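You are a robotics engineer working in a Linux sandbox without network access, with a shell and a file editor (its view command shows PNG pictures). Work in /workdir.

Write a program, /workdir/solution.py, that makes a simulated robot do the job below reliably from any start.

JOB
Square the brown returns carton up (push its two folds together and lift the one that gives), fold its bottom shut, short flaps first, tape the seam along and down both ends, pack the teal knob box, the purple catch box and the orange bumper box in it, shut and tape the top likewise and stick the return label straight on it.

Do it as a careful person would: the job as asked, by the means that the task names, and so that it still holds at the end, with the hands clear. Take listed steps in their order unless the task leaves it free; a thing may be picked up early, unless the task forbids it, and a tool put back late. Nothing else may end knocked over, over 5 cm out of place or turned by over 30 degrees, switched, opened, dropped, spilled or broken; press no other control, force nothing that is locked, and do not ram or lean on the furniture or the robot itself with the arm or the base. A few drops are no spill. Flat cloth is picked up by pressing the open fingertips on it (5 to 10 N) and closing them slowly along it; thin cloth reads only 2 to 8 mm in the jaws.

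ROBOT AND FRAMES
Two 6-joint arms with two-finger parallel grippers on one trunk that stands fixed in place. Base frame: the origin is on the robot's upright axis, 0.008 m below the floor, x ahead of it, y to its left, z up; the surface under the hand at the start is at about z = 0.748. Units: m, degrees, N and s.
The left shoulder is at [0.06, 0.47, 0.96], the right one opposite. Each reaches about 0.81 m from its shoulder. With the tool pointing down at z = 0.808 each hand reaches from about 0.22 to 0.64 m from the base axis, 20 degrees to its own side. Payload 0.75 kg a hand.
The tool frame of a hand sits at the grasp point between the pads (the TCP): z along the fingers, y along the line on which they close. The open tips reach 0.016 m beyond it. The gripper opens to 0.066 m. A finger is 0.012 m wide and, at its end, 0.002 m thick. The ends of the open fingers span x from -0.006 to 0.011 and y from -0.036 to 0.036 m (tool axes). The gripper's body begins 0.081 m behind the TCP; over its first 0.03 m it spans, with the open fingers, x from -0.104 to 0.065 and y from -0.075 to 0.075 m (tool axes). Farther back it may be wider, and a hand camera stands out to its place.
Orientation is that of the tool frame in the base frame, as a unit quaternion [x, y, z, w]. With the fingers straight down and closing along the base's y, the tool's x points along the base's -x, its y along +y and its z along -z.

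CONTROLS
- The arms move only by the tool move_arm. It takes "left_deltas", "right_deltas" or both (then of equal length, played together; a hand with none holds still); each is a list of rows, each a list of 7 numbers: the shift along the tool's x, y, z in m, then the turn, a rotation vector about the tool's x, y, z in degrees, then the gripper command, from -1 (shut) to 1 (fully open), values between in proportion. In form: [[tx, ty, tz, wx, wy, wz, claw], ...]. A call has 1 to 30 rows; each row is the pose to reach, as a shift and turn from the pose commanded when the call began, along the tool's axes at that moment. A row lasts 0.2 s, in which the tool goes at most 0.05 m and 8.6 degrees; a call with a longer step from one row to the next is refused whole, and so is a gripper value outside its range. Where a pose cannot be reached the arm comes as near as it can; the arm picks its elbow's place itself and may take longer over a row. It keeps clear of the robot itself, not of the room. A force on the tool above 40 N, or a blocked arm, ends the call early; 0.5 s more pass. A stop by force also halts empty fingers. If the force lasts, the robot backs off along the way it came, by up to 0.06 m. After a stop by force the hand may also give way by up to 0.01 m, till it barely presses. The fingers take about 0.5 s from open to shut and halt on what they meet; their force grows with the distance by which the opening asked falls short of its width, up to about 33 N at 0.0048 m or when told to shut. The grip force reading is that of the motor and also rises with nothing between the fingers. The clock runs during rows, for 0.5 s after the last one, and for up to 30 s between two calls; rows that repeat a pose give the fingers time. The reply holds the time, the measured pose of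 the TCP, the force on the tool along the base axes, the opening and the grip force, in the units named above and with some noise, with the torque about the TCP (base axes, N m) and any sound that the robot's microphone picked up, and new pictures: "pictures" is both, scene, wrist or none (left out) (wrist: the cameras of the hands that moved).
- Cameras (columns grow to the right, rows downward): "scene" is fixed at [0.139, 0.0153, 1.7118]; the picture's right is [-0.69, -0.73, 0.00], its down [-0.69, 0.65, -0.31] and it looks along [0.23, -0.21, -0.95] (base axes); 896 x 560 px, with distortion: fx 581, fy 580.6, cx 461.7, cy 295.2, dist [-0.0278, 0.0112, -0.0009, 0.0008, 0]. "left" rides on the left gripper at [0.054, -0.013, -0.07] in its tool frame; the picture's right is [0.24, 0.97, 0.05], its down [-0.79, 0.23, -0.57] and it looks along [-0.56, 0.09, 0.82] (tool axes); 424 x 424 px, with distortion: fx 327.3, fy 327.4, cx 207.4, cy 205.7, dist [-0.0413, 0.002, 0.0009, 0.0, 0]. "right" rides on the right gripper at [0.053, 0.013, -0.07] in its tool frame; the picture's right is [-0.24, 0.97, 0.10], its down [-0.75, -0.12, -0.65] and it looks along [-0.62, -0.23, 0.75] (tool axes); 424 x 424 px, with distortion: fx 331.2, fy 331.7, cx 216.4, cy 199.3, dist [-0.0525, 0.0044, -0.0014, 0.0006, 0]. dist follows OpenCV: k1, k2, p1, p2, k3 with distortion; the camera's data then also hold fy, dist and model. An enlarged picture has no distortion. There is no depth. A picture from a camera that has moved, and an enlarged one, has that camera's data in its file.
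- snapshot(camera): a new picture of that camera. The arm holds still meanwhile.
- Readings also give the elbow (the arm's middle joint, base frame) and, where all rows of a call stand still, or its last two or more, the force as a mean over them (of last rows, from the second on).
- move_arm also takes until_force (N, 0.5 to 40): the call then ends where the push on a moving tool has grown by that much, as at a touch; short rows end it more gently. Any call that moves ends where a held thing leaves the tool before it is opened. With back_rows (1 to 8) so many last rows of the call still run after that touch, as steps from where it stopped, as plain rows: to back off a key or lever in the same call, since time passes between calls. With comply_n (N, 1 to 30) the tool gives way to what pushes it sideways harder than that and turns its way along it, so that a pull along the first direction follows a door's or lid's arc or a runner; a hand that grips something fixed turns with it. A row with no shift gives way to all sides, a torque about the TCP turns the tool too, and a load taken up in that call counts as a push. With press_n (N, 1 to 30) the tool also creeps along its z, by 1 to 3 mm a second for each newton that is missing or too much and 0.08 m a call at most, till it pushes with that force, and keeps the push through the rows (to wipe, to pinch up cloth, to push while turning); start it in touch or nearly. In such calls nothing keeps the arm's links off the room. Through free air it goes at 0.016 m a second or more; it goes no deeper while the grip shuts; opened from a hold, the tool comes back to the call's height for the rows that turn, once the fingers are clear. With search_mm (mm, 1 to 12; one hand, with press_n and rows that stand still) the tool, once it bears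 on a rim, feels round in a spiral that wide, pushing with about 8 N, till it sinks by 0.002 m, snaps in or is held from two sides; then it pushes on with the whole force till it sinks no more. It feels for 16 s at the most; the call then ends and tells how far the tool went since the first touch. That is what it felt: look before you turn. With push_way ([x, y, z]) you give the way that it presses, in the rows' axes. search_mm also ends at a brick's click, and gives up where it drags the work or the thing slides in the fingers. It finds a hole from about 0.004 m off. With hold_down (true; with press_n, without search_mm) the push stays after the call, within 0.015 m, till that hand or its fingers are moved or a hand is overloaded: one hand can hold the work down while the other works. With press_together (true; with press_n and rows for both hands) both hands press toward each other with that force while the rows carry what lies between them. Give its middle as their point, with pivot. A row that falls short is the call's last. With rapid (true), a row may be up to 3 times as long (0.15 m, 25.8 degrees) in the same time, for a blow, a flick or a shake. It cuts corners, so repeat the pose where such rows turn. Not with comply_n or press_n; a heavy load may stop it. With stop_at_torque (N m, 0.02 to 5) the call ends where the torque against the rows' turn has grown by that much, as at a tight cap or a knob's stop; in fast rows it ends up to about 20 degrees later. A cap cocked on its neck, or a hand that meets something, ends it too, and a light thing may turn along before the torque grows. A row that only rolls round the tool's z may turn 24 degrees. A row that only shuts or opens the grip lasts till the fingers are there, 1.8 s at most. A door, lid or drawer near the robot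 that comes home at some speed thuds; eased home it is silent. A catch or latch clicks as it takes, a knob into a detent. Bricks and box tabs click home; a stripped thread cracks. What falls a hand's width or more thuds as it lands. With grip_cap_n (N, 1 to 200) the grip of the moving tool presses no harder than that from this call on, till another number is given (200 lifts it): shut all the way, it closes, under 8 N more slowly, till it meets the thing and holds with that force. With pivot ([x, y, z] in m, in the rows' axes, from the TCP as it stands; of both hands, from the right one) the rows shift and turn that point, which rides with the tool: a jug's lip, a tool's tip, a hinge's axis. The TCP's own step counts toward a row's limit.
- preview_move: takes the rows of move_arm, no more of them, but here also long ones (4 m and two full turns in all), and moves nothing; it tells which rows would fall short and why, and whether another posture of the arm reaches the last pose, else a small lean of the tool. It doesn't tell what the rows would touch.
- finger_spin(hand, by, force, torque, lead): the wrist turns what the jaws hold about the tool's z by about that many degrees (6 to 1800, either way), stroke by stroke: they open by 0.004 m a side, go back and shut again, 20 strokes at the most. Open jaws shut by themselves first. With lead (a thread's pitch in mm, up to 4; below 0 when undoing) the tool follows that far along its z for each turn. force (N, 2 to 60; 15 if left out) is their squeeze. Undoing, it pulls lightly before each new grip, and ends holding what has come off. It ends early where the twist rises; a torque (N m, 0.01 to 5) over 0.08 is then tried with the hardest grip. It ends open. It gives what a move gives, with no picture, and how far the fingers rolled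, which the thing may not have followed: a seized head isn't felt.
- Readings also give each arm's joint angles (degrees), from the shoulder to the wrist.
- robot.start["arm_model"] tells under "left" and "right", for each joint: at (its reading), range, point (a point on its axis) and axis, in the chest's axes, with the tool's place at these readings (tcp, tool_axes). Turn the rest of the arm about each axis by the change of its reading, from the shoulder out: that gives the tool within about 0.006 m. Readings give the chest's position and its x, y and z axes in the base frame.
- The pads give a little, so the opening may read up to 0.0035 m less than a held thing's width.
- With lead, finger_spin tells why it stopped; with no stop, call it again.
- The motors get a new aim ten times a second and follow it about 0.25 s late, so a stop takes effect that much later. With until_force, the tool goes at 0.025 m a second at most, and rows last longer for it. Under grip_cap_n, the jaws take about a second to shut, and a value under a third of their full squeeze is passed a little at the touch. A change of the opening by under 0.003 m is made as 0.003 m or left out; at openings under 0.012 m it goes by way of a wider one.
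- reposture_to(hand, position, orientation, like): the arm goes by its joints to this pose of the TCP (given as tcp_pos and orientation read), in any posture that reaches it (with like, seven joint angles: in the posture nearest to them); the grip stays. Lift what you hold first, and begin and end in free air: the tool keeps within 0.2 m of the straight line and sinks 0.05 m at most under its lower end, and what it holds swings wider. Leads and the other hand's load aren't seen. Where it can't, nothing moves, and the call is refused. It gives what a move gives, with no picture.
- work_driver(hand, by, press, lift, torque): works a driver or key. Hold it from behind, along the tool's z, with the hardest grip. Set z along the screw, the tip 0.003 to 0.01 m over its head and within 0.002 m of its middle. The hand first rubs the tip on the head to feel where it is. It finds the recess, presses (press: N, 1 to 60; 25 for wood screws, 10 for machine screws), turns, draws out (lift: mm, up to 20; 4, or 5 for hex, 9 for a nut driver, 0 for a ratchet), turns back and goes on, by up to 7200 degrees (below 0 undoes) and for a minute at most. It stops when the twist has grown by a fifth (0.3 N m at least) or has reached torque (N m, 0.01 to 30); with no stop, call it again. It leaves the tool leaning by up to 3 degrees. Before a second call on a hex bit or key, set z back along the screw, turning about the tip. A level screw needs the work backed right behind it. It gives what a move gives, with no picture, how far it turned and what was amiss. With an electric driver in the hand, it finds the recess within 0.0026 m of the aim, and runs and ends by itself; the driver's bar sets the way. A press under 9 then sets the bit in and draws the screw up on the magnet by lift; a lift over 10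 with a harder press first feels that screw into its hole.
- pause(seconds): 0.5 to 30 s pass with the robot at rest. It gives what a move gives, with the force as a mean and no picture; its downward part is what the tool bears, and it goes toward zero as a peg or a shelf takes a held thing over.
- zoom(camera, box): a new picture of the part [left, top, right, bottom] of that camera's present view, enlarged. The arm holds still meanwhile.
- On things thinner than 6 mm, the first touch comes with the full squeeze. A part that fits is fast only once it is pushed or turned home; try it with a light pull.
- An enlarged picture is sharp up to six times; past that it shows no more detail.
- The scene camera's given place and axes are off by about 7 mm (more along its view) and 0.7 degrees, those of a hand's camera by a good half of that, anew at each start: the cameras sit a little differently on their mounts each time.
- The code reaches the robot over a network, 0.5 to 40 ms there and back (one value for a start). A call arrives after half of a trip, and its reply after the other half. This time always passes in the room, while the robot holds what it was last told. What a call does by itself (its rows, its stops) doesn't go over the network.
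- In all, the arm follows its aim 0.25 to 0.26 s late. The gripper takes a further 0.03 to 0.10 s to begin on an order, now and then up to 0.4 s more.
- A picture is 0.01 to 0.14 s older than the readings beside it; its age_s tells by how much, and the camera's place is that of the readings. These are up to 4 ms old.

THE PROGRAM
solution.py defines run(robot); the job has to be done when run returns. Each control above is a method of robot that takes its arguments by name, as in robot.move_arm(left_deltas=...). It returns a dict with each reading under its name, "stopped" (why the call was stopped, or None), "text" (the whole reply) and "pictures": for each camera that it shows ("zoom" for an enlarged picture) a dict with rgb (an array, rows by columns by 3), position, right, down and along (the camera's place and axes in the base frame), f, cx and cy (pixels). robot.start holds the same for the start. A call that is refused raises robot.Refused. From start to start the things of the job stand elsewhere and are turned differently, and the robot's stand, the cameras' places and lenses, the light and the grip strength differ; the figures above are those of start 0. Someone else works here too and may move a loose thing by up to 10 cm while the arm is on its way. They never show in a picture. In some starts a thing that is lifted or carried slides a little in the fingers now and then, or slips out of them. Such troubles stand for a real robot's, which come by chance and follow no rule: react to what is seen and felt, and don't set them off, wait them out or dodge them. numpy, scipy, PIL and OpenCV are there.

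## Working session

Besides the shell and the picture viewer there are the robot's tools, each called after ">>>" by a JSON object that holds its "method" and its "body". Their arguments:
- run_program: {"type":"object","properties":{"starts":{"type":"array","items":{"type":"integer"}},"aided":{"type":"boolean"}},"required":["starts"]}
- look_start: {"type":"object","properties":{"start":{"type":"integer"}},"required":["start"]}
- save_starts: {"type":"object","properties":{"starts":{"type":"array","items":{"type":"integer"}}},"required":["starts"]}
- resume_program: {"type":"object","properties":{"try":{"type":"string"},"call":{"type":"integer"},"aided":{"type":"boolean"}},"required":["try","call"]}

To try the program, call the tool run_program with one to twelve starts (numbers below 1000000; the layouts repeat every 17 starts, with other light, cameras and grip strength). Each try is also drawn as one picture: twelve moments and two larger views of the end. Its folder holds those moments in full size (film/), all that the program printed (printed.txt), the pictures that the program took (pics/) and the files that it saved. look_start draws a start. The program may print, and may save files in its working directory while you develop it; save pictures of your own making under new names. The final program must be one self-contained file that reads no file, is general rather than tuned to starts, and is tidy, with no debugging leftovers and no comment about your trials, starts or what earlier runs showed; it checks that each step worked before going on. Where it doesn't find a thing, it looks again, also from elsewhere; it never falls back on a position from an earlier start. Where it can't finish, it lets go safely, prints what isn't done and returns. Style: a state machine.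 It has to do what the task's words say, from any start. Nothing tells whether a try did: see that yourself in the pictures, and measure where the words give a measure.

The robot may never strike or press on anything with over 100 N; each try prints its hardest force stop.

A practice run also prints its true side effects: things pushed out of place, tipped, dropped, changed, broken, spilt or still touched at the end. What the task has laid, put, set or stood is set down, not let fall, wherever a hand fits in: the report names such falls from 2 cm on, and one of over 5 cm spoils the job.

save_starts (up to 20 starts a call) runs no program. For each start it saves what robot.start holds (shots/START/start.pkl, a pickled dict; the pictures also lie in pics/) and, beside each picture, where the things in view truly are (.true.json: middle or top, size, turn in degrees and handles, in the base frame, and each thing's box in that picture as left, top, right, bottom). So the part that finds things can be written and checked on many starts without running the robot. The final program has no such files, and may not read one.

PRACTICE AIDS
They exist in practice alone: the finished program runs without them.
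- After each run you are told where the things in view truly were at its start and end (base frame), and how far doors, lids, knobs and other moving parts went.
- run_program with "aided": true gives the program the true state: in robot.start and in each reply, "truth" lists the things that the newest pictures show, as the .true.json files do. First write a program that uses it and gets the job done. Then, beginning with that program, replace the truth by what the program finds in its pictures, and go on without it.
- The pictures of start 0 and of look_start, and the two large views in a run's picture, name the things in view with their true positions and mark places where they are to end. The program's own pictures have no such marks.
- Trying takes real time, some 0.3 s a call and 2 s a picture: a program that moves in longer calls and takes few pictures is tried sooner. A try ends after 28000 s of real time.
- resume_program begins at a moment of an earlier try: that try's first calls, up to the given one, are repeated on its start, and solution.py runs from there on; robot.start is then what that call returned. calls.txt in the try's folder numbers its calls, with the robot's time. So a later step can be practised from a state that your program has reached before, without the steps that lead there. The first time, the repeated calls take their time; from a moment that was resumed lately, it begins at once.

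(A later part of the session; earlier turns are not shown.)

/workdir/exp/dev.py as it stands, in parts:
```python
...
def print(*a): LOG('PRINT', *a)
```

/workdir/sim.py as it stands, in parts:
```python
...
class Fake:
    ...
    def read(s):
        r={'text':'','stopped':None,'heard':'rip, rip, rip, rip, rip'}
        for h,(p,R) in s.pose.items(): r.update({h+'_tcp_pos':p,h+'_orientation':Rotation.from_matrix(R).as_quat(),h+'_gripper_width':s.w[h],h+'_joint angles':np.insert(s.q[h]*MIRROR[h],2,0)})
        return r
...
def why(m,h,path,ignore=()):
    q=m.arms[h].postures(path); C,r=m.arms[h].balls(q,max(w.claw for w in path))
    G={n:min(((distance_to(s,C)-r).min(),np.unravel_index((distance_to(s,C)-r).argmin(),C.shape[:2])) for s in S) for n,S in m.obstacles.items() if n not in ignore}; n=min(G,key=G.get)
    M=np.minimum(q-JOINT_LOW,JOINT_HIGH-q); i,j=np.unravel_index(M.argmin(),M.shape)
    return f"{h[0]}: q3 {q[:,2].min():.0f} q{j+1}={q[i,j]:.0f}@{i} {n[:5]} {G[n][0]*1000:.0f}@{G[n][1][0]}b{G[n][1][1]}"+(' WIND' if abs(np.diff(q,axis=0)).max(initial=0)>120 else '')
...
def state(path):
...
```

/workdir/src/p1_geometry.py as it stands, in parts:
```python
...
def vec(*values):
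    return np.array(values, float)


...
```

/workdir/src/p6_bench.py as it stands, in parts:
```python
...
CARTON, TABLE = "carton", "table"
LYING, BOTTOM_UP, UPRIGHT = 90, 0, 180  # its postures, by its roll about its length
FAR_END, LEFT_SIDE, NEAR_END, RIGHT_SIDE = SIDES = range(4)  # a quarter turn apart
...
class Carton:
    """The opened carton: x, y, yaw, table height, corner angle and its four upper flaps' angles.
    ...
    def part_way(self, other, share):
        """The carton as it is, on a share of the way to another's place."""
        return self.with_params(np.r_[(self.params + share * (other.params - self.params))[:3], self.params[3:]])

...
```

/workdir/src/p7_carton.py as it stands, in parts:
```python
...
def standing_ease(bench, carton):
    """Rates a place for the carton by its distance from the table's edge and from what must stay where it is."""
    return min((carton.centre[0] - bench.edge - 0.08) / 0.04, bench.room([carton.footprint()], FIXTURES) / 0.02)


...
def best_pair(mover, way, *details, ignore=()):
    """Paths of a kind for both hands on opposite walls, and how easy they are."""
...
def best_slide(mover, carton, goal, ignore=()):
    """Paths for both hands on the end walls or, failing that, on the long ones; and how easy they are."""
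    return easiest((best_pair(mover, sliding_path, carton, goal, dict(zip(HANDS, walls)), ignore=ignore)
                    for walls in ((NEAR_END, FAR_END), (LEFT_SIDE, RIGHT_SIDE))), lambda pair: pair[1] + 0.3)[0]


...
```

View /workdir/v/a.jpg

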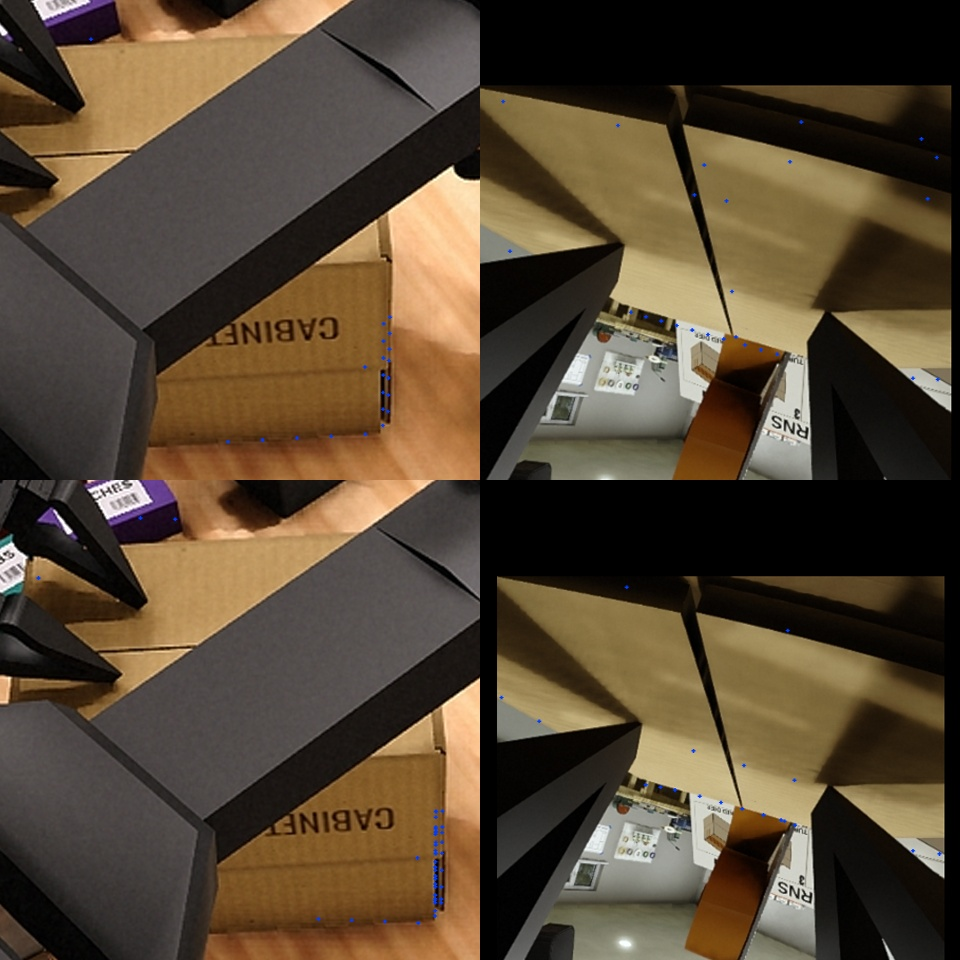

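```bash
cd /workdir && python3 ed.py Thing | sed -n 1,60p; cat > /tmp/c.py <<'E'
exec(open('sim.py').read())
job=state('runs/089_start211/state_300.pkl'); m=job.mover; c=job.carton; b=job.bench
print(b.edge,c.params[:3])
for yaw in (-55,-67,-80):
  for x in (.39,.42,.45,.48):
    o=[]
    for y in (-.26,-.22,-.18,-.14,-.1,-.06):
        s=Carton(BOTTOM_UP,vec(x,y,yaw,b.table,90,0,0,0,0)); e=[standing_ease(b,s),best_pair(m,turning_path,s,ignore=BOXES)[1]]
        if min(e)>0: e.append(best_slide(m,c,s,BOXES)[1]); e.append(best_slide(m,c,c.part_way(s,.4),BOXES)[1]); e.append(best_slide(m,c.part_way(s,.4),s,BOXES)[1])
        o.append('/'.join(f'{v:.1f}' for v in e))
    print(yaw,x,*o)
for walls in ((NEAR_END, FAR_END), (LEFT_SIDE, RIGHT_SIDE)):
    P,e=best_pair(m,sliding_path,c,c,dict(zip(HANDS,walls)),ignore=BOXES); print(e,[why(m,h,P[h],(CARTON,*BOXES)) for h in HANDS])
E
python3 - < /tmp/c.py
```

```text
class Thing:
    """Something on the table: its model, where it was last seen and how it is found.

    `top` is the height of its plainest edges, `yaws` the ways it may be turned, `hue` its
    colour if it is told by that, `enough` how well the views must show it, `least_x` the least x
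    at which it is looked for and `stray` how far from where it was last seen.
    """

    def __init__(self, name, model, top, yaws, hue=None, enough=0.42, least_x=0.17, stray=0.5):
        self.name, self.model, self.top, self.yaws, self.hue = name, model, top, yaws, hue
        self.enough, self.least_x, self.stray = enough, least_x, stray
        self.params = None

    @property
    def pose(self):
        return pose_of(self.params)

    @property
    def outline(self):
        return self.model(self.params)

    @property
    def slabs(self):
        return self.outline.slabs

    def guesses(self, views, table, others):
        """Likely parameters, from sliding the outline over the whole table at each yaw."""
        plan = plan_view(views, table + self.top)
        field = cv2.resize(edge_field(plan, 1), None, fx=0.5, fy=0.5, interpolation=cv2.INTER_AREA)
        spots = level_grid(PLAN_LOW - 0.0015, (1, 1), table, 0.003)[:field.shape[0], :field.shape[1]]
        allowed, scale = spots[..., 0] > self.least_x, 1
        for slab in others:
            allowed &= distance_to(slab, spots) > 0.008
        if self.params is not None:
            allowed &= np.linalg.norm(spots - self.pose[0], axis=2) < self.stray
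            scale = self.params[4]
        areas = colour_patches(plan.rgb[::2, ::2], self.hue, allowed) if self.hue else [allowed]
        peaks = []
        for yaw in self.yaws:
            outline = self.model(vec(0, 0, yaw, 0, scale))
            level = (abs(outline.points[:, 2] - self.top) < 0.012) & (abs(outline.tangents[:, 2]) < 0.95)
            reach = math.ceil(abs(outline.points[level, :2]).max() / 0.003)
            down, across, _ = outline.tangents[level].T
            kernel = np.zeros((2 * reach + 1, 2 * reach + 1, 2), np.float32)
            rows, columns = (outline.points[level, :2] / 0.003 + reach).round().astype(int).T
            kernel[rows, columns] = np.c_[across ** 2 - down ** 2, 2 * across * down]
            scores = sum(cv2.filter2D(field[..., i], -1, kernel[..., i]) for i in (0, 1))
            for area in areas:
                best = np.unravel_index(np.where(area, scores, -np.inf).argmax(), scores.shape)
                peaks.append((scores[best], vec(*spots[best][:2], yaw, table, scale)))
        guesses = []
        for _, guess in sorted(peaks, key=lambda peak: -peak[0]):
            if all(np.linalg.norm((guess - other)[:3] / (0.015, 0.015, 8)) > 1 for other in guesses):
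                guesses.append(guess)
        return guesses[:4]

    def find(self, views, table, others):
        """Updates the parameters from the views; tells how well they show the thing (0: not at all)."""
        fitter = Fitter(self.model, views, others)
        leeway = vec(0.01, 0.01, 4, 0, 0.05 if self.hue and self.params is None else 0)
0.30400000000000005 [  0.458  -0.165 -27.702]
-55 0.39 0.1/-2.3 0.1/-2.3 0.1/-2.3 0.1/-2.3 0.1/-2.3 0.1/-2.3
-55 0.42 0.6/-1.5 0.9/-1.5 0.9/-1.5 0.9/-1.5 0.9/-1.5 0.9/-1.5
-55 0.45 -0.3/-0.1 1.3/-0.1 1.6/-0.1 1.6/-0.1 1.6/-0.1 1.6/-0.1
-55 0.48 -1.0/0.4 0.6/0.6/-4.0/-0.5/0.3 2.4/1.0/-4.0/0.1/0.3 2.4/1.0/-4.0/0.5/0.4 2.4/1.0/-4.0/0.8/0.3 2.4/1.0/-4.0/0.6/0.3
-67 0.39 0.1/-1.1 0.1/-1.1 0.1/-1.1 0.1/-1.1 0.1/-1.1 0.1/-1.1
-67 0.42 0.7/0.4/-4.0/-1.3/0.8 0.9/0.5/-4.0/-0.5/0.7 0.9/0.5/-4.0/0.0/0.7 0.9/0.5/-4.0/0.4/0.6 0.9/0.5/-4.0/0.7/0.6 0.9/0.5/-4.0/0.6/0.7
-67 0.45 0.1/0.2/-4.0/-3.0/0.7 1.6/0.7/-4.0/-1.2/0.7 1.6/0.7/-4.0/-0.5/0.7 1.6/1.0/-4.0/0.0/0.6 1.6/1.0/-4.0/0.4/0.6 1.6/1.0/-4.0/0.7/0.7
-67 0.48 -0.4/0.4 1.4/0.7/-4.0/-2.7/0.7 2.4/1.0/-4.0/-1.1/0.7 2.4/1.0/-4.0/-0.5/0.7 2.4/1.0/-4.0/-0.0/0.6 2.4/1.0/-4.0/0.4/0.6
-80 0.39 0.1/0.9/-4.0/-4.0/0.8 0.1/1.0/-4.0/-2.0/0.7 0.1/1.0/-4.0/-0.9/0.6 0.1/1.0/-4.0/-0.3/0.6 0.1/1.0/-4.0/0.2/0.7 0.1/1.0/-4.0/0.6/0.7
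-80 0.42 0.4/0.6/-4.0/-4.0/0.8 0.9/0.9/-4.0/-4.0/0.7 0.9/0.9/-4.0/-1.9/0.7 0.9/1.0/-4.0/-0.9/0.6 0.9/1.0/-4.0/-0.3/0.7 0.9/1.0/-4.0/0.1/0.7
-80 0.45 0.2/0.2/-4.0/-4.0/0.8 1.6/0.8/-4.0/-4.0/0.7 1.6/0.9/-4.0/-4.0/0.7 1.6/1.0/-4.0/-2.0/0.6 1.6/1.0/-4.0/-0.9/0.6 1.6/1.0/-4.0/-0.4/0.8
-80 0.48 -0.1/-0.2 1.9/0.5/-4.0/-4.0/0.7 2.4/0.9/-4.0/-4.0/0.7 2.4/1.0/-4.0/-4.0/0.7 2.4/1.0/-4.0/-2.2/0.6 2.4/1.0/-4.0/-1.1/0.8
-3.978239395138038 ['l: q3 81 q2=39@2 shoul 66@1b8', 'r: q3 11 q3=11@0 shoul 70@8b29']
1 ['l: q3 65 q2=53@2 table 64@1b17', 'r: q3 115 q2=23@2 tape  65@1b17']
```

```bash
cd /workdir && sed -n 135,195p src/p5_things.py; cat src/p9b_label.py; cat ed.py B
```

```text
        for _, guess in sorted(peaks, key=lambda peak: -peak[0]):
            if all(np.linalg.norm((guess - other)[:3] / (0.015, 0.015, 8)) > 1 for other in guesses):
                guesses.append(guess)
        return guesses[:4]

    def find(self, views, table, others):
        """Updates the parameters from the views; tells how well they show the thing (0: not at all)."""
        fitter = Fitter(self.model, views, others)
        leeway = vec(0.01, 0.01, 4, 0, 0.05 if self.hue and self.params is None else 0)
        fit = None if self.params is None else fitter.refine(self.params, leeway)
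        if fit is None or fitter.support(fit) < 1.4 * self.enough:
            other = max((fitter.locate([guess], leeway, 0.02) for guess in self.guesses(views, table, others)), key=fitter.support)
            if fit is None or fitter.support(other) > 1.15 * fitter.support(fit):
                fit = other
        LOG("find", self.name, fit, fitter.support(fit))
        if fitter.support(fit) < self.enough:
            return 0
        self.params = fit
        return fitter.support(fit)


FLAT = "flat carton"
GUN, LABEL, GUIDE = FIXTURES = ("tape gun", "return label", "leaflet")
TEAL, PURPLE, ORANGE = BOXES = ("teal knob box", "purple catch box", "orange bumper box")


def things_of_the_job():
    return {thing.name: thing for thing in (
        Thing(FLAT, rigid(flat_shape()), 0.008, np.arange(-135, -44, 1.2), enough=0.22, stray=0.14),
        Thing(GUN, rigid(assemble([GUN_SHAPE], GUN_HALF_THICKNESS * Z)), 0.052, range(-90, 91, 2), enough=0.26),
        Thing(LABEL, rigid(feeder_shape()), LABEL_HEIGHT, range(-60, 61, 3), enough=0.35, stray=0.14),
        Thing(GUIDE, rigid(sheet_outline(LEAFLET, (12, 40))), 0.002, np.arange(-25, 26, 1.2), enough=0.24, least_x=0.45),
        Thing(TEAL, scaled_box(vec(0.09, 0.052, 0.036)), 0.036, range(0, 180, 5), (178, 24)),
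        Thing(PURPLE, scaled_box(vec(0.1, 0.05, 0.034)), 0.034, range(0, 180, 5), (278, 36)),
        Thing(ORANGE, scaled_box(vec(0.08, 0.045, 0.03)), 0.03, range(0, 180, 5), (27, 18)))}


def table_height(points):
    """The height under which most features lie on the table, the flat carton or the label."""
    heights = np.arange(0.72, 0.765, 0.0005)
    counts = [np.exp(-((points[:, 2] - level - heights[:, None]) / 0.002) ** 2).sum(1)
              for level in (0, FOLD_HEIGHT + BOARD, LABEL_HEIGHT)]
    return heights[np.sqrt(counts).sum(0).argmax()]


def table_edge(views, table, slabs):
    """The x of the table's near edge ahead of the right arm: the farthest strong line across."""
    plan = plan_view(views, table)
    tone = cv2.GaussianBlur(np.log(plan.rgb.astype(np.float32) + 25), None, 1.5)
    shown = cv2.erode(plan.rgb.max(2), np.ones((15, 15)))
    contrasts = []
    for slant in np.arange(-0.2, 0.2, 0.01):
        lines = level_grid((0.16, -0.5), (0.42, 0.3), table, 0.004)
        lines[..., 0] += slant * (lines[..., 1] + 0.15)
        bare = (sample(shown, plan.project(lines)) > 0) & np.all([distance_to(s, lines) > 0.02 for s in slabs], axis=0)
        step = sample(tone, plan.project(lines + 0.004 * X)) - sample(tone, plan.project(lines - 0.004 * X))
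        contrasts.append((np.minimum(np.linalg.norm(step, axis=2), 0.6) * bare).sum(1) / (bare.sum(1) + 30))
    contrast = np.max(contrasts, axis=0)
    return 0.16 + 0.004 * np.flatnonzero(contrast >= 0.75 * contrast.max())[-1]


# ---------------------------------------------------------------- the label

LABEL_GRIP = vec(-0.046, 0.026, 0)  # from its middle: the corner that overhangs the feeder
LABEL_ASIDE = 0.025  # from the seam to its middle, once it is stuck on
LABEL_APPROACH = -50  # the fingers' azimuth from its length
LABEL_IN_HAND = aim(LABEL_APPROACH, 0, 90).T
LABEL_SLOPE = 16  # at which it hangs from level fingers
LABEL_HOVER = 0.085


def label_outline(params):
    """The label: x, y, yaw and z of the corner that is gripped, its slope along the fingers and its far end's droop."""
    strips = LABEL_HALF[0] / 3 * turn(1, params[5] * (1 - np.linspace(1, 0, 6) ** 3))[..., 0]
    spine, side = np.cumsum([-LABEL_HALF[0] * X - LABEL_GRIP, *strips], axis=0), LABEL_HALF[1] * Y
    ends = [line_outline(end - side, end + side, 8) for end in spine[::6]]
    sides = [line_outline(start + by, end + by, 2) for start, end in zip(spine, spine[1:]) for by in (-side, side)]
    corner, axes = pose_of(params)
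    return assemble(ends + sides, corner, axes @ to_matrix(params[4] * heading(LABEL_APPROACH + 90)))


LABEL_POINTS = label_outline(vec(0, 0, 0, 0, LABEL_SLOPE, 15)).points[::3] @ LABEL_IN_HAND.T
HELD_LABEL = Cargo(LABEL, 0, 0, np.c_[LABEL_POINTS, np.zeros(len(LABEL_POINTS))], upside=LABEL_IN_HAND[:, 2])


def sighted_label(bench, hanging):
    """The label's parameters in the latest views, if they show it hanging over its place on the carton, or lying there."""
    carton = bench.things[CARTON]
    x, y, z = label_hold(carton, LABEL_HOVER * hanging + 0.002).place
    fitter = Fitter(label_outline, bench.views)
    free = vec(1, 1, 1, *[hanging] * 3)
    fit = fitter.locate([vec(x, y, carton.yaw, z, slope * hanging, 5 * hanging) for slope in (10, LABEL_SLOPE, 22)],
                        vec(0.01, 0.01, 4, 0.004, 8, 6) * free, 0.021, range(-24, 25, 3), 0.003, 2)
    LOG("label", fit - (x, y, carton.yaw, z, 0, 0), fitter.support(fit))
    return fit if fitter.support(fit) > 0.3 else None


def label_hold(carton, up):
    """The left hand with the label over its place."""
    return Waypoint(carton.top(*(LABEL_GRIP + (0, LABEL_ASIDE, up))), carton.axes @ LABEL_IN_HAND.T, SHUT)


def label_path(bench, swing, pitch):
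    """The left fingers slide over the label's free corner, lift it off the feeder and bring it over the carton."""
    origin, axes = bench.things[LABEL].pose
    grip = Waypoint(origin + axes @ LABEL_GRIP + LABEL_HEIGHT * Z, axes @ aim(LABEL_APPROACH + swing, pitch, 90), -0.2)
    back, over = -0.03 * axes @ heading(LABEL_APPROACH + swing), label_hold(bench.things[CARTON], LABEL_HOVER)
    return [moved(grip, 1.5 * back + 0.08 * Z), moved(grip, back), grip,
            moved(grip, 0.125 * Z - 0.03 * axes[:, 0])._replace(claw=SHUT), over._replace(axes=turn(2, swing) @ over.axes)]


def take_label(bench):
    mover = bench.mover
    path = bench.approach(LABEL, lambda: {LEFT: easiest(
        (label_path(bench, swing, pitch) for pitch in (25, 32) for swing in (0, -10, 10)),
        lambda path: mover.ease(LEFT, path, (LABEL, "unknown")))[0]})[LEFT]
    mover.go(0.05, 2, left=path[:3])
    mover.grip(LEFT, SHUT, 3, grip_cap_n=200)
    mover.go(0.035, left=path[3:4])
    mover.arms[LEFT].cargo = HELD_LABEL
    TRACE(mover, bench, True, mover.arms[LEFT].pose[0])
    mover.go(0.08, left=path[4:])


def stick_label(bench):
    """The left hand lays the label on the carton, and lets go while the right fingertips hold its far end down."""
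    mover = bench.mover
    mover.travel(left=[label_hold(bench.things[CARTON], LABEL_HOVER)])
    for aside in (-30, 0, -55):
        bench.watch(bench.things[CARTON].top(), [RIGHT], aside)
        carton = bench.look(CARTON, [RIGHT])
        if (hanging := sighted_label(bench, True)) is not None:
            break
        mover.travel(left=[label_hold(carton, LABEL_HOVER)])
    else:
        mover.arms[LEFT].cargo = EMPTY
        raise Setback("the label is not in the fingers")
    held, turned = mover.arms[LEFT].waypoint, turn(2, carton.yaw - hanging[2])
    low = Waypoint(label_hold(carton, 0.022).place + turned @ (held.place - pose_of(hanging)[0]) * (1, 1, 0), turned @ held.axes, SHUT)
    press = Waypoint(carton.top(0.038, LABEL_ASIDE - 0.01, 0.004), aim(carton.yaw + 110, 50), -0.4, -5 * Z)
    mover.travel(right=[moved(press, 0.08 * Z - 0.08 * carton.across)])
    mover.go(0.04, 2, left=[moved(low, 0.06 * Z), low])
    TRACE(mover, bench, True, carton.top())
    mover.go(0.05, 2, right=[moved(press, 0.03 * Z), moved(press, 0.005 * Z), press])
    TRACE(mover, bench, True, carton.top())
    mover.grip(LEFT, -0.5)
    mover.arms[LEFT].cargo = EMPTY
    mover.shift(0.04, left=-0.04 * low.axes[:, 2])
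    mover.shift(left=0.08 * Z + 0.08 * carton.across)
    mover.shift(0.05, right=0.04 * Z)


def label_on_carton(bench):
    """Looks where the label lies on the carton."""
    for aside in (0, -20, 20):
        bench.watch(bench.things[CARTON].top(), aside=aside)
        bench.look(CARTON)
        if (params := sighted_label(bench, False)) is not None:
            return params
    raise Setback("the label is not on the carton")


def rub_label(bench):
    """Presses the label down from end to end; returns by how many degrees it is askew."""
    corner, axes = pose_of(label_on_carton(bench))
    path = []
    for along in np.linspace(5, -5, 6) / 6 * LABEL_HALF[0]:
        hand = axes @ aim(0, 90)
        press = Waypoint(corner + axes @ (along * X - LABEL_GRIP) - hand @ PAD_MIDDLE, hand, 0.4, -7 * Z)
        path += [moved(press, 0.012 * Z), moved(press, NOUGHT), press, press, press, moved(press, 0.012 * Z)]
    path = [moved(path[0], 0.04 * Z), *path, moved(path[-1], 0.04 * Z)]
    bench.mover.travel(right=path)
    bench.mover.go(0.05, right=path)
    return wrap(label_on_carton(bench)[2] - bench.things[CARTON].yaw)


def sub(f,*pairs):
    import glob
    f=glob.glob(f'/workdir/src/{f}_*.py')[0] if not f.endswith('.py') else f
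    s=open(f).read()
    for a,b in zip(pairs[::2],pairs[1::2]):
        if s.count(a)!=1: print('!! count',s.count(a),f,repr(a[:70])); continue
        s=s.replace(a,b)
    open(f,'w').write(s)
def put(f,text):
    "replace the def/class (same indent and name) by text"
    import glob,re
    f=glob.glob(f'/workdir/src/{f}_*.py')[0]; s=open(f).read(); text=text.strip('\n')+'\n'
    ind,kind,name=re.match(r'( *)(def|class) (\w+)',text).groups()
    m=list(re.finditer(rf'^{ind}{kind} {name}\b.*\n(?:(?:\n*{ind} +.*\n))*',s,re.M))
    if len(m)!=1: return print('!! put',len(m),name)
    open(f,'w').write(s[:m[0].start()]+text+s[m[0].end():])
def cut(f,name,ind=''):
    import glob,re
    f=glob.glob(f'/workdir/src/{f}_*.py')[0]; s=open(f).read()
    s,n=re.subn(rf'^{ind}(def|class) {name}\b.*\n(?:(?:\n*{ind} +.*\n))*\n*','',s,flags=re.M)
    if n!=1: print('!! cut',n,name)
    open(f,'w').write(s)
if __name__=='__main__':
    import sys,re,glob
    s=''.join(open(f).read() for f in sorted(glob.glob('/workdir/src/p[0-9]*.py')))
    for name in sys.argv[1:]:
        for m in re.finditer(rf'^( *)(?:def|class) {name}\b.*\n(?:(?:\n*\1 +.*\n))*',s,re.M): print(m.group(0))
#!/bin/bash
cd /workdir; (python3 _e.py && echo > _e.py && ./build.sh "$@" && echo built) || echo "broken (" > solution.py
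```

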